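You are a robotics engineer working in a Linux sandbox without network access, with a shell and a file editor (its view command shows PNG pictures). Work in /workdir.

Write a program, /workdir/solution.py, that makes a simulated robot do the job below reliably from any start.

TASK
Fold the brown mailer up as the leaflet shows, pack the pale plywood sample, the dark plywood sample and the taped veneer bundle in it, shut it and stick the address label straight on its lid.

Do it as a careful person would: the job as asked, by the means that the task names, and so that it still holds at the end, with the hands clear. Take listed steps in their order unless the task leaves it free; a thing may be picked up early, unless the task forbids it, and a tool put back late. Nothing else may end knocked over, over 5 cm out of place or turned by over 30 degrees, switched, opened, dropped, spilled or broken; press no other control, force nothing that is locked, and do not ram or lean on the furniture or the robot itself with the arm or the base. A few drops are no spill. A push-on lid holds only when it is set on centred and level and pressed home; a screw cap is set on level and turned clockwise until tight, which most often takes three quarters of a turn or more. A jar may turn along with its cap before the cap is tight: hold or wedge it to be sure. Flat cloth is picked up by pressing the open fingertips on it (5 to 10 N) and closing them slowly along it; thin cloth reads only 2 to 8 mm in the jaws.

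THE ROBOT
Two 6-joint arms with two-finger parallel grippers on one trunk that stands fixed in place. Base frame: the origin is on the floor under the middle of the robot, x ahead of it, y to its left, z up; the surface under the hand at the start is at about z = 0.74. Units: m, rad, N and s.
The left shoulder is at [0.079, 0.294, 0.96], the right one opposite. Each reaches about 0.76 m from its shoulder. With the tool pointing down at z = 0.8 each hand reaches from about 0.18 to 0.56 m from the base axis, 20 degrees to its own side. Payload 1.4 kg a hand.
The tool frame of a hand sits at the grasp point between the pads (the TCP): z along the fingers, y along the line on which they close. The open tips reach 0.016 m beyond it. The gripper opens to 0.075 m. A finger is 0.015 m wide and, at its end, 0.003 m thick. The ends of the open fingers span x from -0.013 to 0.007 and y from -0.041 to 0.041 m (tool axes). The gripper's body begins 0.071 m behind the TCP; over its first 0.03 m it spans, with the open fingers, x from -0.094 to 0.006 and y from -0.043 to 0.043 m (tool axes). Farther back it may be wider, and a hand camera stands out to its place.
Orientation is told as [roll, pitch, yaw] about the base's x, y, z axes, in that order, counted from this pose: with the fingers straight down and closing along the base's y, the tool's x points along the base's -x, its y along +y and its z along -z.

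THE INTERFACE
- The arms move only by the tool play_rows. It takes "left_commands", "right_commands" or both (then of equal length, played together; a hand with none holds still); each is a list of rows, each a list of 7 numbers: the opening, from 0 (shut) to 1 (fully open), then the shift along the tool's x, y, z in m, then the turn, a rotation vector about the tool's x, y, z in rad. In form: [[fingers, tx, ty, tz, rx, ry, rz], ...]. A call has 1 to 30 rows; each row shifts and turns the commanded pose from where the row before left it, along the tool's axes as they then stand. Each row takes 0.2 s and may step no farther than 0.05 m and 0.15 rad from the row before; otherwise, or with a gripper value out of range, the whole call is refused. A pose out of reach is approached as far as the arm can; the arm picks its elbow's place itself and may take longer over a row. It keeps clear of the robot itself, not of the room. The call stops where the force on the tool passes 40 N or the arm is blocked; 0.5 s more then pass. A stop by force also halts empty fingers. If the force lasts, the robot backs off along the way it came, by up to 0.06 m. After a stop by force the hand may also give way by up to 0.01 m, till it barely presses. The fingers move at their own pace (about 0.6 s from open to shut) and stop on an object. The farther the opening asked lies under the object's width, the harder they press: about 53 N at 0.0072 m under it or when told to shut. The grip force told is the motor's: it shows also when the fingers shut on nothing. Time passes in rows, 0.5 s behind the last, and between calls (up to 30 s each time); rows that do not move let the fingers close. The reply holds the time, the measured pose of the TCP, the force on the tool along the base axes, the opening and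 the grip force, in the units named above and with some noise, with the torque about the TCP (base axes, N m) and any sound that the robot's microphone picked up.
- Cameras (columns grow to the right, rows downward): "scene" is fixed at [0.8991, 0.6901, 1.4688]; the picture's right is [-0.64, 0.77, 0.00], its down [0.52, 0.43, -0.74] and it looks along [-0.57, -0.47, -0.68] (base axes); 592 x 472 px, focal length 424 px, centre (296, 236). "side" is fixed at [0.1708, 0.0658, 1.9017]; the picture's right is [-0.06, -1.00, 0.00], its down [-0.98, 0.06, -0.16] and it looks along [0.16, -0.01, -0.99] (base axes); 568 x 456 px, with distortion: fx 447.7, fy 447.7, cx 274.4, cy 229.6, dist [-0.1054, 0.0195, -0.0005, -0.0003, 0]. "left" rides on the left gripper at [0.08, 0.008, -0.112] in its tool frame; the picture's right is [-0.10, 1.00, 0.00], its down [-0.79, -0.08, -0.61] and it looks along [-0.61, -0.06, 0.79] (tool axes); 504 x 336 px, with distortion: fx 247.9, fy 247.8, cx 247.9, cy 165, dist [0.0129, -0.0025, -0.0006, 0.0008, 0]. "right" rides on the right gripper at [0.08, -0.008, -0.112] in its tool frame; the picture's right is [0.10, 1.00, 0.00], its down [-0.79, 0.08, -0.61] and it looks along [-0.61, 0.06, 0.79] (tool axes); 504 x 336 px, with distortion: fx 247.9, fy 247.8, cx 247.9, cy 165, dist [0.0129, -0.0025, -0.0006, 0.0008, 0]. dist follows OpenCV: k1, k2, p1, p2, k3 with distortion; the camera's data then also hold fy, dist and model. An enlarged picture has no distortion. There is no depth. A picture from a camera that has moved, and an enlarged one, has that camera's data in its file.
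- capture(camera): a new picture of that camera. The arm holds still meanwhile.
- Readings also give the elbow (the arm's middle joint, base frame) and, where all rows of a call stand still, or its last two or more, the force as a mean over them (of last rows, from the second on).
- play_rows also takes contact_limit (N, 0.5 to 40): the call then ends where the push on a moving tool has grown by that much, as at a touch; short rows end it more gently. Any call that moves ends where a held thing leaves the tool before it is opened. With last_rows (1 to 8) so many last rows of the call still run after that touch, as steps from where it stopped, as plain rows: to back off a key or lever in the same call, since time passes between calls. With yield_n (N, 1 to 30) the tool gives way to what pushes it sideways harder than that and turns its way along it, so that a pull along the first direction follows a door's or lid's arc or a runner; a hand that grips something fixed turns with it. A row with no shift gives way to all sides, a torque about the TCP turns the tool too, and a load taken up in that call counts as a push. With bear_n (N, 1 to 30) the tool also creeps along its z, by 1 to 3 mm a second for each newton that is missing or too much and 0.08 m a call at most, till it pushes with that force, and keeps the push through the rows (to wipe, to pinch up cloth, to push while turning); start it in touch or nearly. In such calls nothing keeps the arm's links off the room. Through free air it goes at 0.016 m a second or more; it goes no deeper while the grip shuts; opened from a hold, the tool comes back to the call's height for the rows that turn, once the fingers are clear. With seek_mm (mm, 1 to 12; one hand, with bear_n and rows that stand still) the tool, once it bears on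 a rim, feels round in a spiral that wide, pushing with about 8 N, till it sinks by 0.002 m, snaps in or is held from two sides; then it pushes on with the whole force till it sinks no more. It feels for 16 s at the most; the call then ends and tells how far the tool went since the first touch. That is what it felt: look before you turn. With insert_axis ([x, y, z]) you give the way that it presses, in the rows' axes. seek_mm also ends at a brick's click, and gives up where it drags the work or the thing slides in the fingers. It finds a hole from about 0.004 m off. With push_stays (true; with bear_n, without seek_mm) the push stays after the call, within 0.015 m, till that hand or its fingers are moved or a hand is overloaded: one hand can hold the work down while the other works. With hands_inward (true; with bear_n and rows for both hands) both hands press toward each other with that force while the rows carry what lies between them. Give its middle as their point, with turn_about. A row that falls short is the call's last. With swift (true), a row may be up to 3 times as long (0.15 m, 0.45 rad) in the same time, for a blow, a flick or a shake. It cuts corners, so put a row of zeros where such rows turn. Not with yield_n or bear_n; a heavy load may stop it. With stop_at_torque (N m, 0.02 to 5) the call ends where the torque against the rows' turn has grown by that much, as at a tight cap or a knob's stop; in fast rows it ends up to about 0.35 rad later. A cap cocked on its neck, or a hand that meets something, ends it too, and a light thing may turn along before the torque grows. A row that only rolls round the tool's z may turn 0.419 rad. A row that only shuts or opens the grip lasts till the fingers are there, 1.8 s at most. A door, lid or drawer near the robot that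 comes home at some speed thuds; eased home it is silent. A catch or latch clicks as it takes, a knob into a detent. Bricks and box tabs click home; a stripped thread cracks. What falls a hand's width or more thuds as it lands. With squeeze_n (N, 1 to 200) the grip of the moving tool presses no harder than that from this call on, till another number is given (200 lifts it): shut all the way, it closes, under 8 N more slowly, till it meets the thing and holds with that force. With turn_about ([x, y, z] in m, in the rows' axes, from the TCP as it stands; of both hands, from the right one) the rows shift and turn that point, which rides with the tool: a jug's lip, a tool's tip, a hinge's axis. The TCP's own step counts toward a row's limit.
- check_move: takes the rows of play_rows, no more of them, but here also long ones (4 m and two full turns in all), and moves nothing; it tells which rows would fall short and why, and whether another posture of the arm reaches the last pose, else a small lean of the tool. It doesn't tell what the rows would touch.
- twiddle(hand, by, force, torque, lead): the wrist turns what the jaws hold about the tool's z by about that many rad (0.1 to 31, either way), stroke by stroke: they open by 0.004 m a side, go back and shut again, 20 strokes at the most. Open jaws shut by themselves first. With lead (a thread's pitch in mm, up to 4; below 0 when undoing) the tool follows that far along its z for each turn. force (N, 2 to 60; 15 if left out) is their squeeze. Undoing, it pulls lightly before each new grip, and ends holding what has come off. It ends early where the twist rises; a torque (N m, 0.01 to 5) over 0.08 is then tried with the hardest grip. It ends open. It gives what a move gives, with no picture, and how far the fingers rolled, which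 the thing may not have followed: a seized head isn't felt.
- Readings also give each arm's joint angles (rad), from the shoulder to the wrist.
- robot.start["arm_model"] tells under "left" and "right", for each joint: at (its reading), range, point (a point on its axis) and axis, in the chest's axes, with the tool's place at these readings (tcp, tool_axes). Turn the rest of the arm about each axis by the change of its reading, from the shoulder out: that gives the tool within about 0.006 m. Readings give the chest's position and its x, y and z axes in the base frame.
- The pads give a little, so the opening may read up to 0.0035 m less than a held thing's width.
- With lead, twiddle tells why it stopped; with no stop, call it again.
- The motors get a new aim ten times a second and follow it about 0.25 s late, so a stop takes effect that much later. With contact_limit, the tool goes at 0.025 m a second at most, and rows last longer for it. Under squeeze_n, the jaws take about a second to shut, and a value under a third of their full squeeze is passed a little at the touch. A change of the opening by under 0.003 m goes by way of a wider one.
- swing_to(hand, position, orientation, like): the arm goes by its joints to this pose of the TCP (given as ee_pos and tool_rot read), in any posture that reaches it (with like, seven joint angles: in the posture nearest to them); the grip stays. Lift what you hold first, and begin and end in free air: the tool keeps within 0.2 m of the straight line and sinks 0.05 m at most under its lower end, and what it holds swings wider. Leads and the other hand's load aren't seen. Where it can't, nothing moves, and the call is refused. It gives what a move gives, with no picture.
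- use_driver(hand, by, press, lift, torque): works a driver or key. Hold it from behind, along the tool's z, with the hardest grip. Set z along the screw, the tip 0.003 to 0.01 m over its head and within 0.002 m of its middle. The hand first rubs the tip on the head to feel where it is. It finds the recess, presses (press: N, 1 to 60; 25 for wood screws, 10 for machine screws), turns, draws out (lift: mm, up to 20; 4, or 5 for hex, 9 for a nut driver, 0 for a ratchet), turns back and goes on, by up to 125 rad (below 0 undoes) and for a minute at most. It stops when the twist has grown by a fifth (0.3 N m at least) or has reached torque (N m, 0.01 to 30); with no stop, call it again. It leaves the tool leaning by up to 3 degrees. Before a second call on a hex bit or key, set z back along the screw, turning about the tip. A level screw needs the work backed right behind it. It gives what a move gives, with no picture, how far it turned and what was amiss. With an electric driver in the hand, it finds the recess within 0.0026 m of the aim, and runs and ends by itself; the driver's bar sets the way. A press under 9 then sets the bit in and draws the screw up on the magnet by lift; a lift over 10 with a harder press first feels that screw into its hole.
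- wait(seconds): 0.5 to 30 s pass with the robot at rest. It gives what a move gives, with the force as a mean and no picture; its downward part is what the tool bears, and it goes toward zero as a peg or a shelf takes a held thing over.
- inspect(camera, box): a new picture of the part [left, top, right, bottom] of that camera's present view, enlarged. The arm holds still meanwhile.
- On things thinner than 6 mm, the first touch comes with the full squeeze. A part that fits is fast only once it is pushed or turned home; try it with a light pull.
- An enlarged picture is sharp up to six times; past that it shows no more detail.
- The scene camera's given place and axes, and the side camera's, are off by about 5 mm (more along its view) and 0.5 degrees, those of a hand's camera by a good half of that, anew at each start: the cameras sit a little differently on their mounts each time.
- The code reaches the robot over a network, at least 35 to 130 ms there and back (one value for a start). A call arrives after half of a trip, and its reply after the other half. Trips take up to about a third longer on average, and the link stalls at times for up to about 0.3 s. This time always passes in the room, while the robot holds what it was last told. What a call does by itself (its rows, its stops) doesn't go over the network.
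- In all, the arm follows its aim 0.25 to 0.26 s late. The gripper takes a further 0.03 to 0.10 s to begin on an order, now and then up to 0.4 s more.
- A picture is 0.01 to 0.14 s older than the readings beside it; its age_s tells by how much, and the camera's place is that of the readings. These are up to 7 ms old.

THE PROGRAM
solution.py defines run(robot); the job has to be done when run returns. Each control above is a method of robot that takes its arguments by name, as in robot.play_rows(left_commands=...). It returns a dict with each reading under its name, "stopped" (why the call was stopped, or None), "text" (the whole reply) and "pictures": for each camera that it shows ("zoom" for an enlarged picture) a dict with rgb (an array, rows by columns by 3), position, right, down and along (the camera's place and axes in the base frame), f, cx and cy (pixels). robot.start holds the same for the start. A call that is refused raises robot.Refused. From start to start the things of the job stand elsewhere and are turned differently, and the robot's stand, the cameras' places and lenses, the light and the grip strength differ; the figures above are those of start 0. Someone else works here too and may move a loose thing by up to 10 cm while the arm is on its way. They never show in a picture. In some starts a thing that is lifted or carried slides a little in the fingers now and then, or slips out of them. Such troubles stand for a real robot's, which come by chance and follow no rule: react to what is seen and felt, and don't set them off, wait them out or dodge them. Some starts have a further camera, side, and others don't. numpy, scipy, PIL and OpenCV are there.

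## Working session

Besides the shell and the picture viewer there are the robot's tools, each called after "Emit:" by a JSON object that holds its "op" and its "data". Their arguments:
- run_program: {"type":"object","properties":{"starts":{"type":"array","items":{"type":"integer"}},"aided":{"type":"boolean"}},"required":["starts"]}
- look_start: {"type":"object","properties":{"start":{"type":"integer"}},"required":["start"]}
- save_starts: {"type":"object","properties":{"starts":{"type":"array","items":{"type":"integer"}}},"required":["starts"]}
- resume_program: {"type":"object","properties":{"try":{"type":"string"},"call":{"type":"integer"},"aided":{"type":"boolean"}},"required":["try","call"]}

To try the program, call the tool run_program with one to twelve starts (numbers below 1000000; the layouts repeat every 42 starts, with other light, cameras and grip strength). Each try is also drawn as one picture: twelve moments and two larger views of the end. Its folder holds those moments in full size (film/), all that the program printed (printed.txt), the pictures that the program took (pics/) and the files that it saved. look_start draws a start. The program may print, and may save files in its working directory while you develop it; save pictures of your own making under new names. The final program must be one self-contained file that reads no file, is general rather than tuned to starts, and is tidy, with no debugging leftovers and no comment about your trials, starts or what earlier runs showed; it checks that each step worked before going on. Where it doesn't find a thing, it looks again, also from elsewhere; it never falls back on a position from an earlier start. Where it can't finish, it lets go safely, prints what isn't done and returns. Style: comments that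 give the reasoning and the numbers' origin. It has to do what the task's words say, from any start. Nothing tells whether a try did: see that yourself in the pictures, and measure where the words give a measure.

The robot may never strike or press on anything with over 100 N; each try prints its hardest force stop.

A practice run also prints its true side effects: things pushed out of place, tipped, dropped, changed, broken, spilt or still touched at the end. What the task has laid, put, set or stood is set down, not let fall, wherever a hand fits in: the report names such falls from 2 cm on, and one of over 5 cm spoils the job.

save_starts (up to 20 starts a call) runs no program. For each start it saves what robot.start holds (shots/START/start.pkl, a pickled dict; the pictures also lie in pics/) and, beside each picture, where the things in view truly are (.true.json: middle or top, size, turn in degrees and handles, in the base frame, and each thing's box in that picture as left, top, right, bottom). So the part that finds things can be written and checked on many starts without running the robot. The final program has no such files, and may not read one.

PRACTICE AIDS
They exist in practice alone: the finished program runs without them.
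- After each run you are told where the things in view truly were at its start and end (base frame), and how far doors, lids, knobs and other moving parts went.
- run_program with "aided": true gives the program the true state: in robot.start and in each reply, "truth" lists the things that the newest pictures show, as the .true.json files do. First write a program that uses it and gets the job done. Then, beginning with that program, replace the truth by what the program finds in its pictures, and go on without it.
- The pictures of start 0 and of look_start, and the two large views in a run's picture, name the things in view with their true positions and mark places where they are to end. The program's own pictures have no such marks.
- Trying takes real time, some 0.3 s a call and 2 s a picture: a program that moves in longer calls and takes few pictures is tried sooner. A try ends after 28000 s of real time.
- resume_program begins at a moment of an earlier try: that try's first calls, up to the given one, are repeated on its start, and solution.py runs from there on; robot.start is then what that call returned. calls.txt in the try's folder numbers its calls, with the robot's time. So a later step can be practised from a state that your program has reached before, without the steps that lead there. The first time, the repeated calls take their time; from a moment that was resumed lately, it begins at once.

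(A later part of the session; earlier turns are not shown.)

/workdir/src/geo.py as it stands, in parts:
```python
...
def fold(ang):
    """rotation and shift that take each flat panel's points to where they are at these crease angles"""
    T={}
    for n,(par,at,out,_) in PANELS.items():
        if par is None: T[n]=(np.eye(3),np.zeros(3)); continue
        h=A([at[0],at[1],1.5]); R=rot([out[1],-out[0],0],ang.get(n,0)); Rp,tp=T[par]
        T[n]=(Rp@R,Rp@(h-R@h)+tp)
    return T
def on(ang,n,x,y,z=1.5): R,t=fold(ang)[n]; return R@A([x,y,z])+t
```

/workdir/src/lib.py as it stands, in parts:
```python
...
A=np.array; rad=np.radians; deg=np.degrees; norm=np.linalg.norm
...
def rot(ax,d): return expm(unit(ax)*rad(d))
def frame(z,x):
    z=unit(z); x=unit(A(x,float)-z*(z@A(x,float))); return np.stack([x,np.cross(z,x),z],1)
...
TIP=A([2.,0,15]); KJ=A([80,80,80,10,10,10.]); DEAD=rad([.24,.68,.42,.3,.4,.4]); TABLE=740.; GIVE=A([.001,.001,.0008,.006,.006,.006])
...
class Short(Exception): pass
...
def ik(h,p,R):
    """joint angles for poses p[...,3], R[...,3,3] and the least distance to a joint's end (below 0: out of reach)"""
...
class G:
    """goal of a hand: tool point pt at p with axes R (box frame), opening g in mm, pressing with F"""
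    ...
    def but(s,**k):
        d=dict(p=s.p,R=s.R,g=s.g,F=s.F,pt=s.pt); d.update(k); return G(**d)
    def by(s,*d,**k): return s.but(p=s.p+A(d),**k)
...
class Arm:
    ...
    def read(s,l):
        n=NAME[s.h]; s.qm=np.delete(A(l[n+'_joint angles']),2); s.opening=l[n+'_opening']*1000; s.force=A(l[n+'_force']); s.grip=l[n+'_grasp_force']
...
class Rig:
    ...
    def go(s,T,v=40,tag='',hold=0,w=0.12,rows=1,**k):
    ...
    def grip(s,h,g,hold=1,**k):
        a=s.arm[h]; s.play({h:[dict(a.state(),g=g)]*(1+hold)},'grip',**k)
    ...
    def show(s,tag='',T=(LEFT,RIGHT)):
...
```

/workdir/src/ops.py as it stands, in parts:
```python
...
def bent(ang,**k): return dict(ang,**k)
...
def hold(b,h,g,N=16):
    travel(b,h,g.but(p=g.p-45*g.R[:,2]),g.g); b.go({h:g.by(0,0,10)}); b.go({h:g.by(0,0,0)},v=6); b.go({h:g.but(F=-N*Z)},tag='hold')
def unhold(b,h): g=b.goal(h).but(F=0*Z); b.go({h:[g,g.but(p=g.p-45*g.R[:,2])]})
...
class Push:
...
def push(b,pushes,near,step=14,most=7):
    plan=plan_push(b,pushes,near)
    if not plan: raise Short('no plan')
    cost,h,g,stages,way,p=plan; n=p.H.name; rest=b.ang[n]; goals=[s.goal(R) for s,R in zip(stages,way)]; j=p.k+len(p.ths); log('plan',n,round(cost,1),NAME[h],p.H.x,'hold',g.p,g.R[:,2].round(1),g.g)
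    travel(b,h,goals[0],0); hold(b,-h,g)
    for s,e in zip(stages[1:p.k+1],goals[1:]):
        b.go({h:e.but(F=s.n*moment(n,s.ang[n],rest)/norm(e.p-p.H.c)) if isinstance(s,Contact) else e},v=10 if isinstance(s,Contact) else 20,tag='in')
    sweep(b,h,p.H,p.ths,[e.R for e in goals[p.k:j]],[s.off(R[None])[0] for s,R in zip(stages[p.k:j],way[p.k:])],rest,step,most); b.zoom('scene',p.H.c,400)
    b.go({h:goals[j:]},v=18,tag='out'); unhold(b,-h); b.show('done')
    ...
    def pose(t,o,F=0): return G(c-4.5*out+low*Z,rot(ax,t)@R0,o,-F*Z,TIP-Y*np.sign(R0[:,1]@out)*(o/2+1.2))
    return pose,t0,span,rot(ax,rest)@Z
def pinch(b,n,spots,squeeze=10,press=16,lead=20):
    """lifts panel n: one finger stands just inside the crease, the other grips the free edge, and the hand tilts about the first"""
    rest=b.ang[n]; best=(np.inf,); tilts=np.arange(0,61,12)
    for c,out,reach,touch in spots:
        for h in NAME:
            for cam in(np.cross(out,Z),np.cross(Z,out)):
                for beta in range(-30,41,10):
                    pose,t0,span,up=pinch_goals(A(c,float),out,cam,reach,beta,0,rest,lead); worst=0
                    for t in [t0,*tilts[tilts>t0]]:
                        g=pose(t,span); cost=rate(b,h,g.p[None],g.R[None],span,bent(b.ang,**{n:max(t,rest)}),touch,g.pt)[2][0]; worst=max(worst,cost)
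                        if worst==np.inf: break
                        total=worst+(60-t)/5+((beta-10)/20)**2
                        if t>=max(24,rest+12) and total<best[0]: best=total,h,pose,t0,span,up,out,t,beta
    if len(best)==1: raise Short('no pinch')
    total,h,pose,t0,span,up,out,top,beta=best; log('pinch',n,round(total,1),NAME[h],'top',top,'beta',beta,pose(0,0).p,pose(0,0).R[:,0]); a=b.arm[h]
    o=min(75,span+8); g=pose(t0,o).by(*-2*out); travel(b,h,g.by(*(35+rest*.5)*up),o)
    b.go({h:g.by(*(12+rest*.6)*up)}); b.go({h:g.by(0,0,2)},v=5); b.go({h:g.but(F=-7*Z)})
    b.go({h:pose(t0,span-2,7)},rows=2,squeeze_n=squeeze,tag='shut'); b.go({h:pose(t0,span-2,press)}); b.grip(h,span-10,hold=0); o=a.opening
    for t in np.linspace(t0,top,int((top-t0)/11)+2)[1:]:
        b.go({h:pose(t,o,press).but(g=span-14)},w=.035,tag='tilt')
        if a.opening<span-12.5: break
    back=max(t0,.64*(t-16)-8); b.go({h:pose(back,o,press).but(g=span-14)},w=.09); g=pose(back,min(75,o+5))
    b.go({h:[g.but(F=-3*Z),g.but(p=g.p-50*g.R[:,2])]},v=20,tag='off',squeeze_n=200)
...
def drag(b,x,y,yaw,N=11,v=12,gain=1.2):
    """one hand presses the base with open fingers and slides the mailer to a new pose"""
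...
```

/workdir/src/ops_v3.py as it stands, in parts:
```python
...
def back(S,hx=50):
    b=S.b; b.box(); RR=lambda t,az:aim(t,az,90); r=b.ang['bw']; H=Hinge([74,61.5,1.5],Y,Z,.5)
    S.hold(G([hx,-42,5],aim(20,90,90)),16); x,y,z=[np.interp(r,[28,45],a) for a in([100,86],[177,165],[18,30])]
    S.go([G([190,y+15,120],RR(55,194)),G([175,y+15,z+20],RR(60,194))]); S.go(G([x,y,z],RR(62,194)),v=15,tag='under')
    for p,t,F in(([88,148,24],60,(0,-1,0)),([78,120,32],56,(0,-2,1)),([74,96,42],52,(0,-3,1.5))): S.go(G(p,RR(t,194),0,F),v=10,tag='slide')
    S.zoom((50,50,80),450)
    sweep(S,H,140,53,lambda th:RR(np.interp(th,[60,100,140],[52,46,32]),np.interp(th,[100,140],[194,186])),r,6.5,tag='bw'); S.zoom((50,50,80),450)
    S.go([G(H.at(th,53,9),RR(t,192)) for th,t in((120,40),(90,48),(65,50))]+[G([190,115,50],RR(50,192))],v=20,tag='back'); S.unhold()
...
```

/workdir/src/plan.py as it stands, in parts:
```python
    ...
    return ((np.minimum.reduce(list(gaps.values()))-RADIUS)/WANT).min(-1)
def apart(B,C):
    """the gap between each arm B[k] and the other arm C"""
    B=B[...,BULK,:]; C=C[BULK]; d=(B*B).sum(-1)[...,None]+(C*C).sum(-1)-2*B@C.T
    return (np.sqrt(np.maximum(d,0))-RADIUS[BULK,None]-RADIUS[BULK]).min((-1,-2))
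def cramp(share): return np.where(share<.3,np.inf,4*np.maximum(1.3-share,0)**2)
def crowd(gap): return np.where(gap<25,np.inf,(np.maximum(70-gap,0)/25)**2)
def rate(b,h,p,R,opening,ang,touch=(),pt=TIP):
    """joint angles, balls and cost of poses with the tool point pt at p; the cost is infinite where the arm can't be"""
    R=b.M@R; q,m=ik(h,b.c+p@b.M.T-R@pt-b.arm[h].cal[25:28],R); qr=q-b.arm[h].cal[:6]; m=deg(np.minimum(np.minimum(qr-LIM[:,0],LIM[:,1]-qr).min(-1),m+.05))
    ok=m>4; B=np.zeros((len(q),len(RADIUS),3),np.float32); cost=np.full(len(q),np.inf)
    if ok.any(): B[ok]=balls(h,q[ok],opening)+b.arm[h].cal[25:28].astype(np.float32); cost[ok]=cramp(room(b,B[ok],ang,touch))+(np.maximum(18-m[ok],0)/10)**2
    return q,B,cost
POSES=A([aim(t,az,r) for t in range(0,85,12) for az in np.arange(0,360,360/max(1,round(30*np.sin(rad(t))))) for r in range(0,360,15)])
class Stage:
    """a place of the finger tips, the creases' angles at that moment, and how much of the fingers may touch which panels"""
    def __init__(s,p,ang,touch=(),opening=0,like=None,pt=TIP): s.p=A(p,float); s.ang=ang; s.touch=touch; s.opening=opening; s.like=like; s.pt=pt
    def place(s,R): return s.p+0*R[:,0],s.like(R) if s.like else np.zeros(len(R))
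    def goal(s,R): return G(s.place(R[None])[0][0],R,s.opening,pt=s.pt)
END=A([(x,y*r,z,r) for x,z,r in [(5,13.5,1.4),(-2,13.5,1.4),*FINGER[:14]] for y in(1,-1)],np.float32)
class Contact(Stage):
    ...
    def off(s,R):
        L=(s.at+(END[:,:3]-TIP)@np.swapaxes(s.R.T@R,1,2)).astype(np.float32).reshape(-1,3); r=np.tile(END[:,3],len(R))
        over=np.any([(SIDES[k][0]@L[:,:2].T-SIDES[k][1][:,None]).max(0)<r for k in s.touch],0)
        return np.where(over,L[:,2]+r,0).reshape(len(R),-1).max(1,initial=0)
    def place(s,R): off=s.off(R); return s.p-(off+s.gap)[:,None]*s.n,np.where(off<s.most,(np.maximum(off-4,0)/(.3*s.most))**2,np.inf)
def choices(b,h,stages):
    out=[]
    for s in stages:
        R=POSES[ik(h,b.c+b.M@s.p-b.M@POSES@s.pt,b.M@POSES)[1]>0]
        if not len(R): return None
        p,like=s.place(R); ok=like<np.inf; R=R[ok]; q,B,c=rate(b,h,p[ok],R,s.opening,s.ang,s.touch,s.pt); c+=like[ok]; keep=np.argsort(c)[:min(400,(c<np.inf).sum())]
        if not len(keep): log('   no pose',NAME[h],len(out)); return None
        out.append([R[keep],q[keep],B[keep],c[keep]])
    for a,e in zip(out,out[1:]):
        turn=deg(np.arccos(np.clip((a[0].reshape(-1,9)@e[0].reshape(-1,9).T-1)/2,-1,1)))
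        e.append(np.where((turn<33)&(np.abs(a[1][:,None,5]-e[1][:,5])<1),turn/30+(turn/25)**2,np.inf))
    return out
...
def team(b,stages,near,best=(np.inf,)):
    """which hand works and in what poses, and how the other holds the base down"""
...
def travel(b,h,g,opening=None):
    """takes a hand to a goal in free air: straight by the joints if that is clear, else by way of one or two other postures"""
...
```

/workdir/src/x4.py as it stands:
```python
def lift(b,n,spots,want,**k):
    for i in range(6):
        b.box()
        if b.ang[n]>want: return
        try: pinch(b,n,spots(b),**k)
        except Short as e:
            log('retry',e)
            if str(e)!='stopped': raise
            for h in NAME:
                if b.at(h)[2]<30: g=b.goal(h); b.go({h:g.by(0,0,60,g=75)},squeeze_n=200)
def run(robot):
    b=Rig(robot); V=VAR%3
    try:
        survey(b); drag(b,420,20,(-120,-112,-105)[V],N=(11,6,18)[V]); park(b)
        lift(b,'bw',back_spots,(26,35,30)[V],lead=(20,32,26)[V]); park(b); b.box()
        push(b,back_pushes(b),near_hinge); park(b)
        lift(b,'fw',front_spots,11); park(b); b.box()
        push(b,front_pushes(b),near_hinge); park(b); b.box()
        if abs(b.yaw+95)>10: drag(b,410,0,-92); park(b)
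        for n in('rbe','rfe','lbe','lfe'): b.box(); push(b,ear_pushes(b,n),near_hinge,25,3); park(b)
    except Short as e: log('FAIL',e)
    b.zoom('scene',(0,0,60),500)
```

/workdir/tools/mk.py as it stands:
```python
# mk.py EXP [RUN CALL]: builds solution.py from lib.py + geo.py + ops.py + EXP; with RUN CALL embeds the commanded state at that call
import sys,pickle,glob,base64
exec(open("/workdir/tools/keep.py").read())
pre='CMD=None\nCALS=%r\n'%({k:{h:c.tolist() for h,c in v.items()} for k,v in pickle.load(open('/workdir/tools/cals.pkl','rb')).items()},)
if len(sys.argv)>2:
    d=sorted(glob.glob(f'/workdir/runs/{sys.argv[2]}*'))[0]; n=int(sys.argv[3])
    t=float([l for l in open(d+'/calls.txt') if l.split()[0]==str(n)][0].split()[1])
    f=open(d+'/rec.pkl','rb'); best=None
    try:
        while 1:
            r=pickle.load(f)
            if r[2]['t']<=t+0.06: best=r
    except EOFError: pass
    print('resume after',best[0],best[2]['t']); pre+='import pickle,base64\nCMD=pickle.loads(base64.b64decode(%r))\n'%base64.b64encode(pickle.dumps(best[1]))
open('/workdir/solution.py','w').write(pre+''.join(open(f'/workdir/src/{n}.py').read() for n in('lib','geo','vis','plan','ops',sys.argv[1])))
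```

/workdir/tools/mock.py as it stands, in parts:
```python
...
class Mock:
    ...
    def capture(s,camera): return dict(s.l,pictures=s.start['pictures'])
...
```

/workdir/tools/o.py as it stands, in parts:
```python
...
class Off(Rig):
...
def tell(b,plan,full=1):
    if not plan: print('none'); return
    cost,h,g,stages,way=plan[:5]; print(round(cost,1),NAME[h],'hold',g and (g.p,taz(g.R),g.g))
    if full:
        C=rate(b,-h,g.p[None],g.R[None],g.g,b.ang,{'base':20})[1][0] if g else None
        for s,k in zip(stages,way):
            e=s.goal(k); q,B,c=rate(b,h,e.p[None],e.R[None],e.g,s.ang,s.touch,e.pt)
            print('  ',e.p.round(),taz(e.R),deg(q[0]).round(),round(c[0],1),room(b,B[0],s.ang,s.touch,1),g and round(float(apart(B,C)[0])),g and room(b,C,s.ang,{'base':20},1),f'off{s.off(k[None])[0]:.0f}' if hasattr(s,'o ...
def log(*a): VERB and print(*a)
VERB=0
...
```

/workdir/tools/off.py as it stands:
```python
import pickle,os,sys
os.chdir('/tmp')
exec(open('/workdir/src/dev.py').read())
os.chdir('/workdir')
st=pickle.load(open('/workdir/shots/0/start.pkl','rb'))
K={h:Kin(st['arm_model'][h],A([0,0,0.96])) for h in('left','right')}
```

```bash
cd /workdir; head -3 runs/043_start75/log.txt; python3 - <<'E'
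s=open('/workdir/src/ops.py').read()
s=s.replace("def pinch(b,n,spots,squeeze=10,press=16,lead=20):","def pinch(b,n,spots,squeeze=10,press=16,lead=20,dip=0,lean=26):")
s=s.replace("for beta in range(-30,41,10):","for beta in(lean-6,lean,lean+6):").replace("((beta-10)/20)**2","((beta-lean)/6)**2")
s=s.replace("""    b.go({h:g.by(*(12+rest*.6)*up)}); b.go({h:g.by(0,0,2)},v=5); b.go({h:g.but(F=-7*Z)})
    b.go({h:pose(t0,span-2,7)},rows=2,squeeze_n=squeeze,tag='shut'); b.go({h:pose(t0,span-2,press)}); b.grip(h,span-10,hold=0); o=a.opening
""","""    def both(g): return g.but(pt=TIP,p=g.p+g.R@(TIP-g.pt)-1.5*Z) if dip and rest<4 else g
    b.go({h:g.by(*(12+rest*.6)*up)}); b.go({h:g.by(0,0,2)},v=5); b.go({h:both(g).but(F=-7*Z)})
    b.go({h:both(pose(t0,span-2,7))},rows=2,squeeze_n=squeeze,tag='shut')
    if dip==2: b.go({h:both(pose(t0,span-2,press))}); b.grip(h,span-10,hold=0); o=a.opening; b.go({h:pose(t0,o,press).but(g=span-14)},tag='on A')
    else: b.go({h:pose(t0,span-2,press)}); b.grip(h,span-10,hold=0); o=a.opening
""")
open('/workdir/src/ops.py','w').write(s)
s=open('/workdir/src/x4.py').read()
s=s.replace("drag(b,420,20,(-120,-112,-105)[V],N=(11,6,18)[V])","drag(b,420,20,(-125,-116,-108)[V],N=(11,8,13)[V],gain=1.4)").replace("lead=(20,32,26)[V])","lead=(20,32,26)[V],dip=V)").replace("front_spots,11)","front_spots,11,dip=V)")
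open('/workdir/src/x4.py','w').write(s)
E
export OMP_NUM_THREADS=1; python3 tools/mk.py x4 && python3 tools/mock.py 117 | head -3
```

```text
drag 0.0 -1 [0.  0.  4.5] [ 0.  0. -1.]
hold 10.7 L[2 -1 5] d[2 -1 1] F[0 0 7] o72 box[0 0 1]0/0 
drag 12.4 L[-8 -36 6] d[7 6 2] F[1 2 6] o72 box[-7 -22 2]-1/0 
time 276.90000000000015 cpu 32
drag 0.0 -1 [0.  0.  4.5] [ 0.  0. -1.]
drag 12.8 L[-17 -49 4] d[0 0 0] F[0 0 0] o72 
```

Emit:
{"op": "run_program", "data": {"starts": [33,75,117], "aided": true}}

```text
start 33: the program ran to its end; ended at 417 s after 215 calls; force stops 0; side effects: none; picture: runs/044_start33/film.png
truly, at the start (base frame, m): brown mailer middle [0.448, -0.004, 0.741], turned -111.0 degrees; pale plywood sample middle [0.435, 0.232, 0.749], turned 64.0 degrees; brown mailer inside top [0.452, -0.005, 0.743], turned -111.0 degrees; dark plywood sample middle [0.637, 0.325, 0.749], turned -10.0 degrees; taped veneer bundle middle [0.499, -0.497, 0.749], turned 51.0 degrees; address label middle [0.698, -0.405, 0.815], turned -107.0 degrees; brown mailer front wall middle [0.361, 0.029, 0.741], turned to 0.0 degrees (shut 90.0, open 0.0); brown mailer left front ear middle [0.407, 0.148, 0.741], turned to -0.0 degrees (shut 90.0, open 0.0); brown mailer left outer wall middle [0.495, 0.123, 0.741], turned to 0.0 degrees (shut 90.0, open 0.0); brown mailer right front ear middle [0.317, -0.09, 0.741], turned to -0.0 degrees (shut 90.0, open 0.0); brown mailer left wall top middle [0.508, 0.155, 0.741], turned to 0.0 degrees (shut 90.0, open 0.0); brown mailer left inner wall middle [0.52, 0.188, 0.741], turned to 0.0 degrees (shut 90.0, open 0.0); brown mailer right outer wall middle [0.4, -0.13, 0.741], turned to 0.0 degrees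 (shut 90.0, open 0.0); brown mailer back wall middle [0.535, -0.036, 0.741], turned to -0.0 degrees (shut 90.0, open 0.0); brown mailer left back ear middle [0.578, 0.083, 0.741], turned to 0.0 degrees (shut 90.0, open 0.0); brown mailer right wall top middle [0.388, -0.163, 0.741], turned to 0.0 degrees (shut 90.0, open 0.0)
truly, at the end (base frame, m): brown mailer middle [0.423, 0.005, 0.741], turned -115.0 degrees; pale plywood sample middle [0.431, 0.241, 0.749], turned 61.0 degrees; brown mailer inside top [0.427, 0.003, 0.743], turned -115.0 degrees; dark plywood sample middle [0.637, 0.325, 0.749], turned -10.0 degrees; taped veneer bundle middle [0.499, -0.497, 0.749], turned 51.0 degrees; address label middle [0.698, -0.405, 0.815], turned -107.0 degrees; brown mailer right lid wing middle [0.488, -0.152, 0.848], turned to -0.9 degrees (shut 90.0, open 0.0); brown mailer right inner wall middle [0.338, -0.18, 0.742], turned to -0.0 degrees (shut 90.0, open 0.0); brown mailer left front ear middle [0.414, 0.12, 0.782], turned to 89.9 degrees (shut 90.0, open 0.0); brown mailer right back ear middle [0.428, -0.112, 0.781], turned to 81.4 degrees (shut 90.0, open 0.0); brown mailer right wall top middle [0.352, -0.149, 0.742], turned to 0.7 degrees (shut 90.0, open 0.0); brown mailer left inner wall middle [0.509, 0.19, 0.742], turned to -0.0 degrees (shut 90.0, open 0.0); brown mailer tuck flap middle [0.577, -0.066, 0.923], turned to -0.0 degrees (shut 90.0, open 0.0); brown mailer left wall top middle [0.495, 0.159, 0.742], turned to -0.1 degrees (shut 90.0, open 0.0); brown mailer right outer wall middle [0.367, -0.117, 0.742], turned to 0.2 degrees (shut 90.0, open 0.0); brown mailer right front ear middle [0.329, -0.062, 0.782], turned to 88.3 degrees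 (shut 90.0, open 0.0)
truly, parts that move: brown mailer front wall turns from 90 (shut) to 0 (open) degrees: 0 at the start, 0 to 139.6 on the way, 54 at the end; brown mailer left front ear turns from 90 (shut) to 0 (open) degrees: -0 at the start, -8.3 to 172 on the way, 89.9 at the end; brown mailer left outer wall turns from 90 (shut) to 0 (open) degrees: 0 at the start, 0 to 0.6 on the way, 0.4 at the end; brown mailer right front ear turns from 90 (shut) to 0 (open) degrees: -0 at the start, -8.3 to 172 on the way, 88.3 at the end; brown mailer left wall top turns from 90 (shut) to 0 (open) degrees: 0 at the start, -0.1 to 0 on the way, -0.1 at the end; brown mailer left inner wall turns from 90 (shut) to 0 (open) degrees: 0 at the start, 0 to 0 on the way, -0 at the end; brown mailer right outer wall turns from 90 (shut) to 0 (open) degrees: 0 at the start, -0.5 to 0.4 on the way, 0.2 at the end; brown mailer back wall turns from 90 (shut) to 0 (open) degrees: -0 at the start, -0 to 142.4 on the way, 59.4 at the end

start 75: the program ran to its end; ended at 151 s after 81 calls; force stops 0; side effects: none; picture: runs/044_start75/film.png
truly, at the start (base frame, m): brown mailer middle [0.448, -0.004, 0.741], turned -111.0 degrees; pale plywood sample middle [0.435, 0.232, 0.749], turned 64.0 degrees; brown mailer inside top [0.452, -0.005, 0.743], turned -111.0 degrees; dark plywood sample middle [0.637, 0.325, 0.749], turned -10.0 degrees; taped veneer bundle middle [0.499, -0.497, 0.749], turned 51.0 degrees; address label middle [0.698, -0.405, 0.815], turned -107.0 degrees; brown mailer left front ear middle [0.407, 0.148, 0.741], turned to -0.0 degrees (shut 90.0, open 0.0); brown mailer front wall middle [0.361, 0.029, 0.741], turned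 to 0.0 degrees (shut 90.0, open 0.0); brown mailer left outer wall middle [0.495, 0.123, 0.741], turned to 0.0 degrees (shut 90.0, open 0.0); brown mailer left wall top middle [0.508, 0.155, 0.741], turned to 0.0 degrees (shut 90.0, open 0.0); brown mailer left inner wall middle [0.52, 0.188, 0.741], turned to 0.0 degrees (shut 90.0, open 0.0); brown mailer right front ear middle [0.317, -0.09, 0.741], turned to -0.0 degrees (shut 90.0, open 0.0); brown mailer left back ear middle [0.578, 0.083, 0.741], turned to 0.0 degrees (shut 90.0, open 0.0); brown mailer right outer wall middle [0.4, -0.13, 0.741], turned to 0.0 degrees (shut 90.0, open 0.0); brown mailer back wall middle [0.535, -0.036, 0.741], turned to -0.0 degrees (shut 90.0, open 0.0); brown mailer right wall top middle [0.388, -0.163, 0.741], turned to 0.0 degrees (shut 90.0, open 0.0)
truly, at the end (base frame, m): brown mailer middle [0.418, 0.011, 0.742], turned -116.0 degrees; pale plywood sample middle [0.432, 0.238, 0.749], turned 61.0 degrees; brown mailer inside top [0.422, 0.009, 0.743], turned -116.0 degrees; dark plywood sample middle [0.637, 0.325, 0.749], turned -10.0 degrees; taped veneer bundle middle [0.499, -0.497, 0.749], turned 51.0 degrees; address label middle [0.698, -0.405, 0.815], turned -107.0 degrees; brown mailer right inner wall middle [0.328, -0.173, 0.742], turned to 0.1 degrees (shut 90.0, open 0.0); brown mailer left front ear middle [0.392, 0.165, 0.743], turned to 0.4 degrees (shut 90.0, open 0.0); brown mailer right wall top middle [0.343, -0.142, 0.742], turned to 0.6 degrees (shut 90.0, open 0.0); brown mailer left inner wall middle [0.508, 0.194, 0.742], turned to 0.4 degrees (shut 90.0, open 0.0); brown mailer right back ear middle [0.444, -0.144, 0.746], turned to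 5.9 degrees (shut 90.0, open 0.0); brown mailer left wall top middle [0.493, 0.163, 0.742], turned to 0.6 degrees (shut 90.0, open 0.0); brown mailer right lid wing middle [0.533, -0.175, 0.75], turned to 0.8 degrees (shut 90.0, open 0.0); brown mailer right outer wall middle [0.359, -0.11, 0.742], turned to 0.0 degrees (shut 90.0, open 0.0); brown mailer left outer wall middle [0.478, 0.132, 0.742], turned to 0.0 degrees (shut 90.0, open 0.0); brown mailer front wall middle [0.335, 0.052, 0.742], turned to 0.1 degrees (shut 90.0, open 0.0)
truly, parts that move: brown mailer left front ear turns from 90 (shut) to 0 (open) degrees: -0 at the start, -0 to 0.5 on the way, 0.4 at the end; brown mailer front wall turns from 90 (shut) to 0 (open) degrees: 0 at the start, 0 to 0.1 on the way, 0.1 at the end; brown mailer left outer wall turns from 90 (shut) to 0 (open) degrees: 0 at the start, 0 to 0 on the way, 0 at the end; brown mailer left wall top turns from 90 (shut) to 0 (open) degrees: 0 at the start, 0 to 0.6 on the way, 0.6 at the end; brown mailer left inner wall turns from 90 (shut) to 0 (open) degrees: 0 at the start, 0 to 0.4 on the way, 0.4 at the end; brown mailer right front ear turns from 90 (shut) to 0 (open) degrees: -0 at the start, -0 to 0.4 on the way, 0.4 at the end; brown mailer left back ear turns from 90 (shut) to 0 (open) degrees: 0 at the start, 0 to 0 on the way, 0 at the end; brown mailer right outer wall turns from 90 (shut) to 0 (open) degrees: 0 at the start, -1.2 to 0.2 on the way, 0 at the end

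start 117: the program ran to its end; ended at 158 s after 87 calls; force stops 0; side effects: none; picture: runs/044_start117/film.png
truly, at the start (base frame, m): brown mailer middle [0.448, -0.004, 0.741], turned -111.0 degrees; pale plywood sample middle [0.435, 0.232, 0.749], turned 64.0 degrees; brown mailer inside top [0.452, -0.005, 0.743], turned -111.0 degrees; dark plywood sample middle [0.637, 0.325, 0.749], turned -10.0 degrees; taped veneer bundle middle [0.499, -0.497, 0.749], turned 51.0 degrees; address label middle [0.698, -0.405, 0.815], turned -107.0 degrees; brown mailer right inner wall middle [0.376, -0.195, 0.741], turned to 0.0 degrees (shut 90.0, open 0.0); brown mailer front wall middle [0.361, 0.029, 0.741], turned to 0.0 degrees (shut 90.0, open 0.0); brown mailer right wall top middle [0.388, -0.163, 0.741], turned to 0.0 degrees (shut 90.0, open 0.0); brown mailer left front ear middle [0.407, 0.148, 0.741], turned to -0.0 degrees (shut 90.0, open 0.0); brown mailer right outer wall middle [0.4, -0.13, 0.741], turned to 0.0 degrees (shut 90.0, open 0.0); brown mailer right front ear middle [0.317, -0.09, 0.741], turned to -0.0 degrees (shut 90.0, open 0.0); brown mailer left outer wall middle [0.495, 0.123, 0.741], turned to 0.0 degrees (shut 90.0, open 0.0); brown mailer right back ear middle [0.489, -0.155, 0.741], turned to 0.0 degrees (shut 90.0, open 0.0); brown mailer left wall top middle [0.508, 0.155, 0.741], turned to 0.0 degrees (shut 90.0, open 0.0); brown mailer left inner wall middle [0.52, 0.188, 0.741], turned to 0.0 degrees (shut 90.0, open 0.0)
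truly, at the end (base frame, m): brown mailer middle [0.432, 0.008, 0.754], turned -110.0 degrees; pale plywood sample middle [0.424, 0.239, 0.749], turned 63.0 degrees; brown mailer inside top [0.436, 0.006, 0.755], turned -110.0 degrees; dark plywood sample middle [0.637, 0.325, 0.749], turned -10.0 degrees; taped veneer bundle middle [0.499, -0.497, 0.749], turned 51.0 degrees; address label middle [0.698, -0.405, 0.815], turned -107.0 degrees; brown mailer right inner wall middle [0.362, -0.184, 0.755], turned to 0.5 degrees (shut 90.0, open 0.0); brown mailer left front ear middle [0.392, 0.158, 0.774], turned to 0.3 degrees (shut 90.0, open 0.0); brown mailer right wall top middle [0.374, -0.152, 0.754], turned to 0.9 degrees (shut 90.0, open 0.0); brown mailer left inner wall middle [0.502, 0.199, 0.755], turned to 0.1 degrees (shut 90.0, open 0.0); brown mailer left wall top middle [0.491, 0.167, 0.754], turned to 0.1 degrees (shut 90.0, open 0.0); brown mailer right outer wall middle [0.386, -0.119, 0.754], turned to -0.0 degrees (shut 90.0, open 0.0); brown mailer right back ear middle [0.473, -0.143, 0.743], turned to 3.4 degrees (shut 90.0, open 0.0); brown mailer left outer wall middle [0.479, 0.134, 0.754], turned to 0.2 degrees (shut 90.0, open 0.0); brown mailer right front ear middle [0.304, -0.081, 0.774], turned to 0.4 degrees (shut 90.0, open 0.0); brown mailer right lid wing middle [0.565, -0.164, 0.742], turned to 0.2 degrees (shut 90.0, open 0.0)
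truly, parts that move: brown mailer right inner wall turns from 90 (shut) to 0 (open) degrees: 0 at the start, 0 to 0.5 on the way, 0.5 at the end; brown mailer front wall turns from 90 (shut) to 0 (open) degrees: 0 at the start, 0 to 1.2 on the way, 1.1 at the end; brown mailer right wall top turns from 90 (shut) to 0 (open) degrees: 0 at the start, 0 to 0.9 on the way, 0.9 at the end; brown mailer left front ear turns from 90 (shut) to 0 (open) degrees: -0 at the start, -0 to 0.3 on the way, 0.3 at the end; brown mailer right outer wall turns from 90 (shut) to 0 (open) degrees: 0 at the start, -0.9 to 0.2 on the way, -0 at the end; brown mailer right front ear turns from 90 (shut) to 0 (open) degrees: -0 at the start, -0 to 0.4 on the way, 0.4 at the end; brown mailer left outer wall turns from 90 (shut) to 0 (open) degrees: 0 at the start, 0 to 0.4 on the way, 0.2 at the end; brown mailer right back ear turns from 90 (shut) to 0 (open) degrees: 0 at the start, 0 to 16.7 on the way, 3.4 at the end
```

```bash
cd /workdir; grep -vE "^(shut|grip|off|hold|in )" runs/044_start33/log.txt | sed -E 's/ F\[[^]]*\]//; s/ d\[[^]]*\]//' | cut -c1-110; python3 tools/vz.py 044_start33 zoom : 4 400
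```

```text
drag 0.0 -1 [0.  0.  4.5] [ 0.  0. -1.]
drag 13.1 L[-5 -46 6] o72 box[-10 -27 2]-3/0 
pinch bw 0.0 right top 60 beta 26 [116.   57.    4.9] [ 0.9  0.  -0.4]
tilt 39.6 R[115 59 7] o64 bw=8 rbe=8
tilt 41.5 R[115 58 8] o64 bw=16 rbe=18
tilt 43.2 R[114 57 4] o50 box[1 0 2]0/0 bw=2 rbe=4
pinch bw 0.0 right top 60 beta 26 [116.6  57.    4.9] [ 0.9  0.  -0.4]
tilt 61.1 R[116 55 6] o52 box[1 1 2]0/0 bw=5
pinch bw 0.0 right top 60 beta 26 [116.6  57.    4.9] [ 0.9  0.  -0.4]
tilt 77.8 R[115 60 7] o60 bw=11 rbe=8
tilt 79.7 R[115 60 7] o60 bw=19 rbe=15
tilt 81.5 R[114 61 7] o56 bw=27 rbe=20
tilt 83.3 R[116 59 5] o56 bw=36
tilt 85.1 R[116 59 5] o56 bw=47
tilt 86.9 R[115 59 4] o56 bw=57
pinch bw 0.0 right top 60 beta 26 [121.   57.    4.9] [ 0.9  0.  -0.4]
tilt 105.6 R[119 61 8] o55 bw=30
tilt 107.4 R[120 60 7] o54 box[0 -1 2]0/0 bw=40
tilt 109.1 R[120 60 7] o54 bw=49
tilt 110.7 R[121 58 5] o54 bw=59
tilt 112.3 R[121 57 5] o54 bw=68 rbe=4
tilt 113.9 R[120 58 5] o54 bw=79
   no pose left 4
   no pose left 4
   no pose right 4
plan bw 11.0 right 80 hold [ 66.  -44.    4.5] [ 0.   0.6 -0.8] 0
bw69r57x0 140.7 R[77 57 55] box[-3 -1 1]2/0 bw=105
bw100r53x-2 142.1 R[78 37 52] bw=124 rbe=1
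bw121r56x-2 143.3 R[78 27 41] bw=138 rbe=-6
bw135r52x-2 144.3 R[77 26 39] bw=141 l=-2 rbe=-13
bw138r51x-2 145.1 R[78 25 38] 
bw139r51x-1 145.9 R[77 25 38] 
bw139r52x-1 146.7 R[77 25 38] rbe=-16
bw140r52x-1 147.5 R[77 25 38] l=-4
bw139r52x0 148.3 R[77 26 38] 
bw139r51x0 149.1 R[77 25 38] 
out 152.6 R[188 102 60] bw=80 l=-0 rbe=-4
done 154.4 L[65 -70 39] R[188 102 60] d[0 0 0] F[0 1 0] 
pinch fw 4.8 right top 36 beta 26 [ 50.  -57.    4.9] [ 0.9  0.  -0.4]
tilt 178.0 R[49 -55 8] o66 box[0 0 1]0/0 fw=11
tilt 179.6 R[49 -55 7] o65 fw=21
tilt 181.7 R[49 -55 7] o63 fw=30
tilt 183.3 R[49 -57 5] o59 fw=38
pinch fw 4.8 right top 36 beta 26 [ 50.  -57.    4.9] [ 0.9  0.  -0.4]
tilt 201.3 R[49 -56 8] o64 box[0 -1 1]0/0 fw=21
tilt 203.4 R[50 -55 7] o64 fw=32
tilt 205.1 R[49 -55 7] o62 fw=42
tilt 207.2 R[50 -58 6] o58 fw=50
plan fw 13.5 left -45 hold [22.  22.   4.5] [-0.6  0.  -0.8] 0
fw28r56x0 235.1 L[-44 -106 34] fw=43
fw44r55x-1 236.3 L[-44 -95 44] fw=56
fw58r54x-1 237.3 L[-46 -86 47] box[-1 2 1]-2/0 fw=62
fw67r52x0 238.3 L[-48 -75 52] box[-2 6 2]-3/0 fw=70
fw79r52x0 239.3 L[-47 -59 55] box[-2 6 1]-4/0 fw=88
fw97r54x-1 240.5 L[-47 -43 54] fw=106
fw114r56x-2 241.7 L[-45 -27 47] fw=125
fw131r57x-2 242.7 L[-44 -17 37] fw=139 lfe=-7 rfe=-7
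out 245.2 L[-46 -105 100] fw=70 lfe=-1 rfe=-1
done 247.0 L[-46 -105 100] R[45 20 42] d[-3 -1 1] F[-2 2 -1] 
drag 0.0 -1 [0.  0.  4.5] [ 0.  0. -1.]
drag 269.9 L[10 -14 5] o72 box[6 -3 1]2/0 bw=69
   no pose left 1
   no pose left 1
plan rbe 8.4 right 142 hold [-22.   22.    4.5] [ 0.5  0.1 -0.9] 56
rbe-3r41x0 293.3 R[138 65 43] bw=81 rbe=15
rbe26r40x0 294.5 R[128 46 50] rbe=46
rbe54r42x0 295.7 R[115 43 53] rbe=69
rbe73r38x0 296.7 R[92 38 58] box[0 1 1]0/0 rbe=109
rbe105r43x-1 297.9 R[68 54 60] bw=70 rbe=141
rbe143r42x-1 299.3 R[58 78 50] bw=59 rbe=167
out 301.8 R[131 30 106] bw=62 rbe=86
done 303.6 L[-39 13 41] o56 R[131 29 105] d[-2 1 3] F[0 1 -1] 
plan rfe 5.9 right 151 hold [-22.  -22.    4.5] [ 0.5 -0.1 -0.9] 56
rfe-4r50x0 333.7 R[147 -62 40] rfe=20
rfe22r49x0 335.1 R[134 -42 46] rfe=46
rfe50r48x0 336.4 R[114 -26 52] fw=72 rfe=79
rfe79r53x-1 337.9 R[89 -28 52] fw=66 rfe=108
rfe108r50x-1 339.3 R[64 -42 48] fw=61 rfe=138
rfe141r50x-1 340.7 R[55 -69 36] fw=56 rfe=172
out 343.1 R[132 -19 101] rfe=88
done 344.9 L[-41 -19 40] o56 R[132 -19 101] d[-2 -1 1] F[-1 -1 -1] 
   no pose left 1
   no pose right 1
   no pose right 1
plan lbe 19.1 left -151 hold [44.  22.   4.5] [-0.5  0.1 -0.9] 56
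lbe-8r52x0 366.8 L[-151 69 27] bw=70 lbe=17
lbe18r51x0 368.2 L[-142 47 39] lbe=42
lbe44r52x0 369.6 L[-118 34 51] lbe=76
lbe74r51x-1 371.0 L[-93 32 53] lbe=106
lbe101r51x-1 372.2 L[-72 42 49] lbe=136
lbe128r49x-1 373.4 L[-57 60 46] bw=62 lbe=159
lbe156r48x-1 374.4 L[-54 73 38] bw=57 lbe=172
out 376.9 L[-133 25 103] bw=59 lbe=89
done 378.7 L[-133 25 103] R[59 16 45] d[-5 1 1] F[-3 1 -1] o57 
plan lfe 7.3 left -151 hold [ 66.  -22.    4.5] [ 0.  0. -1.] 56
lfe-2r52x0 400.5 L[-150 -68 36] fw=62 lfe=20
lfe22r52x0 401.7 L[-136 -55 45] fw=66 lfe=41
lfe45r47x0 402.9 L[-120 -43 55] lfe=70
lfe71r49x0 404.1 L[-95 -42 57] lfe=110
lfe102r47x-1 405.5 L[-67 -51 52] fw=58 lfe=145
lfe137r50x-1 406.9 L[-51 -72 37] fw=48 lfe=172
out 409.6 L[-134 -32 105] fw=54 lfe=90
done 411.4 L[-134 -32 106] R[64 -24 49] d[-2 -2 0] F[1 0 -1] o56 
7
```

View /workdir/view/s.png

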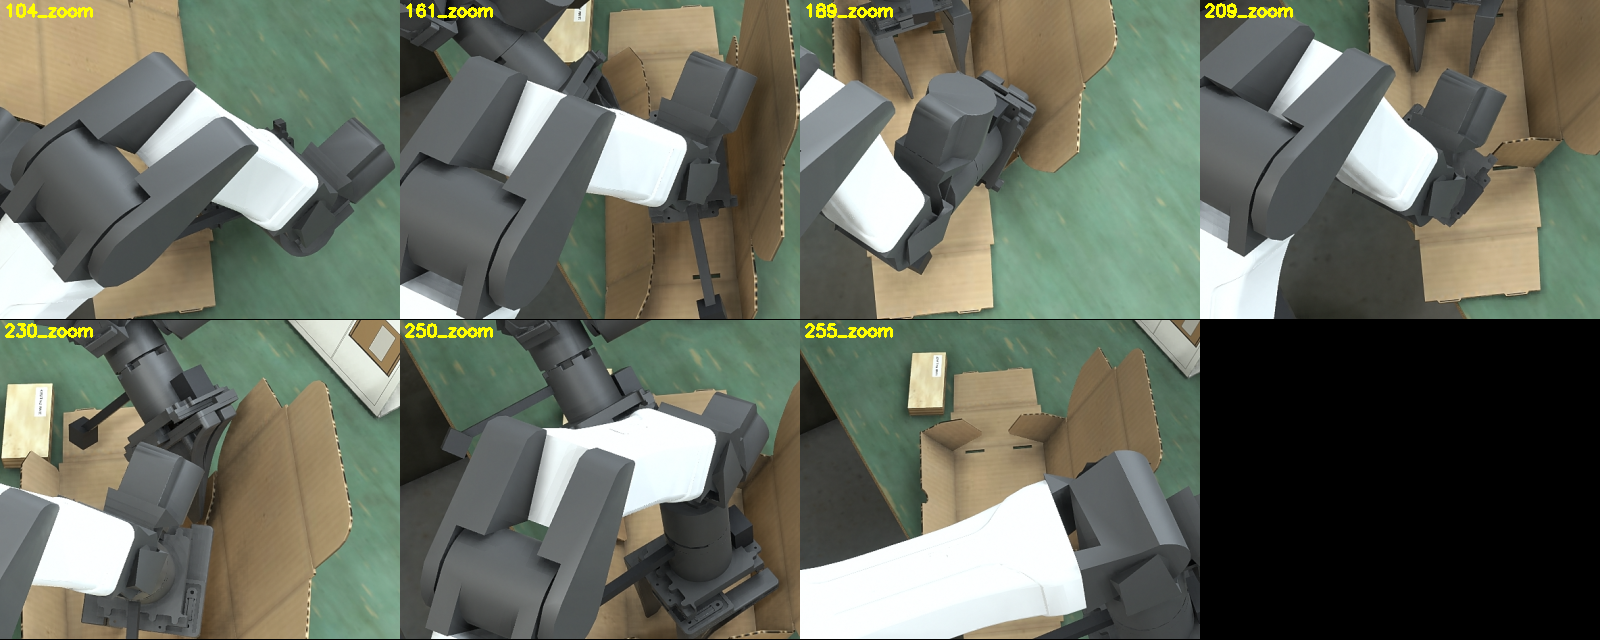

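```bash
cd /workdir
python3 - <<'E'
s=open('/workdir/src/plan.py').read()
a=s.index('def choices'); b=s.index('SPOTS=')
s=s[:a]+'''class Posed(Stage):
    """a stage of a few fixed ways of doing a step; goals has one goal for each way"""
    def __init__(s,goals,ang,touch=(),like=0): s.goals=goals; s.p=goals[0].p; s.ang=ang; s.touch=touch; s.opening=goals[0].g; s.like=like
def choices(b,h,stages):
    """for each stage the goals that this hand can take, their balls and cost, and the cost of coming from each goal of the stage before"""
    out=[]; before=None
    for s in stages:
        if isinstance(s,Posed): R=A([g.R for g in s.goals]); p=A([g.p+g.R@(TIP-g.pt) for g in s.goals]); like=s.like+np.zeros(len(R))
        else: R=POSES[ik(h,b.c+b.M@s.p-b.M@POSES@TIP,b.M@POSES)[1]>0]; p,like=s.place(R) if len(R) else(R[:,0],A([]))
        k=np.flatnonzero(like<np.inf); q,B,c=rate(b,h,p[k],R[k],s.opening,s.ang,s.touch); c+=like[k]; keep=np.argsort(c)[:min(400,(c<np.inf).sum())]
        if not len(keep): log('   no pose',NAME[h],len(out)); return None
        k,q=k[keep],q[keep]; goals=[s.goals[i] if isinstance(s,Posed) else G(p[i],R[i],s.opening) for i in k]; step=None
        if before:
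            turn=deg(np.arccos(np.clip((before[1].reshape(-1,9)@R[k].reshape(-1,9).T-1)/2,-1,1)))
            step=np.where(before[0][:,None]==k,0,np.inf) if isinstance(s,Posed) else np.where(turn<33,turn/30+(turn/25)**2,np.inf)
            step[np.abs(before[2][:,None]-q[:,5])>1.2]=np.inf
        out.append((goals,B[keep],c[keep],step)); before=k,R[k],q[:,5]
    return out
def chain(options,other=None):
    """the cheapest way through the stages (Viterbi): its cost and the goal at each"""
    total=None; back=[]
    for _,B,c,step in options:
        if step is not None: t=total[:,None]+step; back.append(t.argmin(0)); c=c+t.min(0)
        if other is not None: ok=c<np.inf; c=c.copy(); c[ok]+=crowd(apart(B[ok],other))
        total=c
    way=[total.argmin()]
    for j in back[::-1]: way.append(j[way[-1]])
    return total.min(),[o[0][i] for o,i in zip(options,way[::-1])]
'''+s[b:]
s=s.replace("    def goal(s,R): return G(s.place(R[None])[0][0],R,s.opening,pt=s.pt)\n","").replace(",like=None,pt=TIP)",",like=None)").replace("; s.like=like; s.pt=pt","; s.like=like")
s=s.replace("def apart(B,C):\n    \"\"\"the gap between each arm B[k] and the other arm C\"\"\"\n","def apart(B,C):\n    \"\"\"the gap between each arm B[k] and the other arm C\"\"\"\n    if not B.size: return np.zeros(B.shape[:-2])\n")
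open('/workdir/src/plan.py','w').write(s)
s=open('/workdir/src/ops.py').read()
s=s.replace("cost,h,g,stages,way,p=plan;","cost,h,g,stages,goals,p=plan;").replace(" goals=[s.goal(R) for s,R in zip(stages,way)];","").replace("[s.off(R[None])[0] for s,R in zip(stages[p.k:j],way[p.k:])]","[s.off(e.R[None])[0] for s,e in zip(stages[p.k:j],goals[p.k:])]")
s+='''def side_spots(b,n): s=1 if n=='r' else -1; return [([s*173.1,0,0],s*X,62.7,{n+k:45 for k in('ow','wt','iw')})]
def roll_stages(b,n):
    """the side flap is raised and rolled in by the inner finger, 45 mm from the inner wall's crease; the outer finger comes to back the outer wall"""
    s=1 if n=='r' else -1; ways=[(beta,cam,y) for beta in(0,10,20,30,40) for cam in(-1,1) for y in(0,-12,12)]; like=A([(beta/30)**2+abs(y)/24 for beta,_,y in ways])
    touch={n+k:70 for k in('ow','wt','iw','fe','be')}; rest=b.ang[n+'wt']+b.ang[n+'iw']; stages=[]
    def add(x,z,t,o,ang,F=(0,0)):
        goals=[]
        for beta,cam,y in ways:
            R=rot(Y,s*t)@rot(X,beta)@frame(-Z,cam*Y); goals.append(G([s*x,y,z],R,o,[s*F[0],0,F[1]],TIP-Y*np.sign(s*R[0,1])*o/2))
        stages.append(Posed(goals,ang,touch,like/10))
    x,_,z=on(b.ang,n+'iw',s*235.8,0,0)*[s,1,1]; z=max(6.5,z-16); add(x+28,z+45,50,0,b.ang); add(x+18,z+2,55,0,b.ang); add(x-9,z,55,0,b.ang)
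    for ow,roll,r,t,o,f in((15,rest,50,55,0,1.5),(35,rest+6,48,55,0,2),(60,max(rest+10,35),46,52,0,2.5),(80,45,45,42,0,3),(90,58,45,26,0,3.5),(90,62,45,24,62,3.5),(90,90,45,17,61,4),(90,118,45,6,52,4),(90,145,43,0,36,3)):
        if ow<b.ang[n+'ow']: continue
        ang=bent(b.ang,**{n+'ow':ow,n+'wt':roll/2,n+'iw':roll/2},**({'fw':90,'bw':90} if roll>80 else {})); R,t0=fold(ang)[n+'iw']; p=R@[s*(173.1+r),0,-1.5]+t0
        F=f*R[:,2]*[s,1,1] if roll<80 else f*A([-.7,0,-.7]); add(s*p[0],p[2],t,o,ang,F[::2])
    done=bent(ang,**{n+'wt':90,n+'iw':90}); add(91,24,0,18,done,(-1,-2)); add(88,85,0,24,done)
    return stages
def roll(b,n):
    stages=roll_stages(b,n); s=1 if n=='r' else -1; plan=team(b,stages,lambda P:norm((P-[-10*s,0,0])[:,:2]*[1,2],axis=1)/40+np.where(s*P[:,0]>15,np.inf,0))
    if len(plan)==1: raise Short('no plan')
    cost,h,g,_,goals=plan; log('plan roll',n,round(cost,1),NAME[h],goals[-1].p,goals[-1].R[:,2],goals[-1].R[:,0],'hold',g.p,g.R[:,2].round(1),g.g)
    travel(b,h,goals[0],0); hold(b,-h,g); b.go({h:goals[1]},v=15); b.go({h:goals[2]},v=6,tag='under',squeeze_n=25)
    for i,e in enumerate(goals[3:-1]):
        b.go({h:e},v=8,w=.07,tag=f'roll{i}')
        if e.g>40: b.r.capture(camera=NAME[-h])
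    b.grip(h,0,hold=3); b.show('shut'); b.r.capture(camera=NAME[-h]); b.go({h:e.but(F=0*Z)}); b.go({h:goals[-1]},v=20,squeeze_n=200,tag='up'); unhold(b,-h); b.show('done')
'''
open('/workdir/src/ops.py','w').write(s)
s=open('/workdir/tools/o.py').read()
s=s.replace("for s,k in zip(stages,way):\n            e=s.goal(k); ","for s,e in zip(stages,way):\n            ").replace("s.off(k[None])","s.off(e.R[None])").replace("s.opening,s.ang,s.touch,s.pt)","s.opening,s.ang,s.touch)").replace("if not plan:","if not plan or len(plan)==1:")
open('/workdir/tools/o.py','w').write(s)
E
cat > /tmp/t.py <<'E'
exec(open('/workdir/tools/o.py').read()); VERB=1
for n in 'rl':
    b=Off((423,5,-115),bw=60,fw=55,rfe=88,rbe=82,lfe=89,lbe=89,riw=22,liw=22); s=1 if n=='r' else -1
    tell(b,team(b,roll_stages(b,n),lambda P:norm((P-[-10*s,0,0])[:,:2]*[1,2],axis=1)/40+np.where(s*P[:,0]>15,np.inf,0)),n=='r')
E
OMP_NUM_THREADS=1 python3 /tmp/t.py; tail -4 runs/044_start33/calls.txt | cut -c1-120
```

```text
   no pose left 0
none
   no pose right 0
10.5 left hold (array([44. ,  0. ,  4.5]), '(28,180,-0)', 56)
212 411.4 s play_rows
213 414.0 s play_rows
214 417.0 s play_rows
215 417.1 s inspect
```

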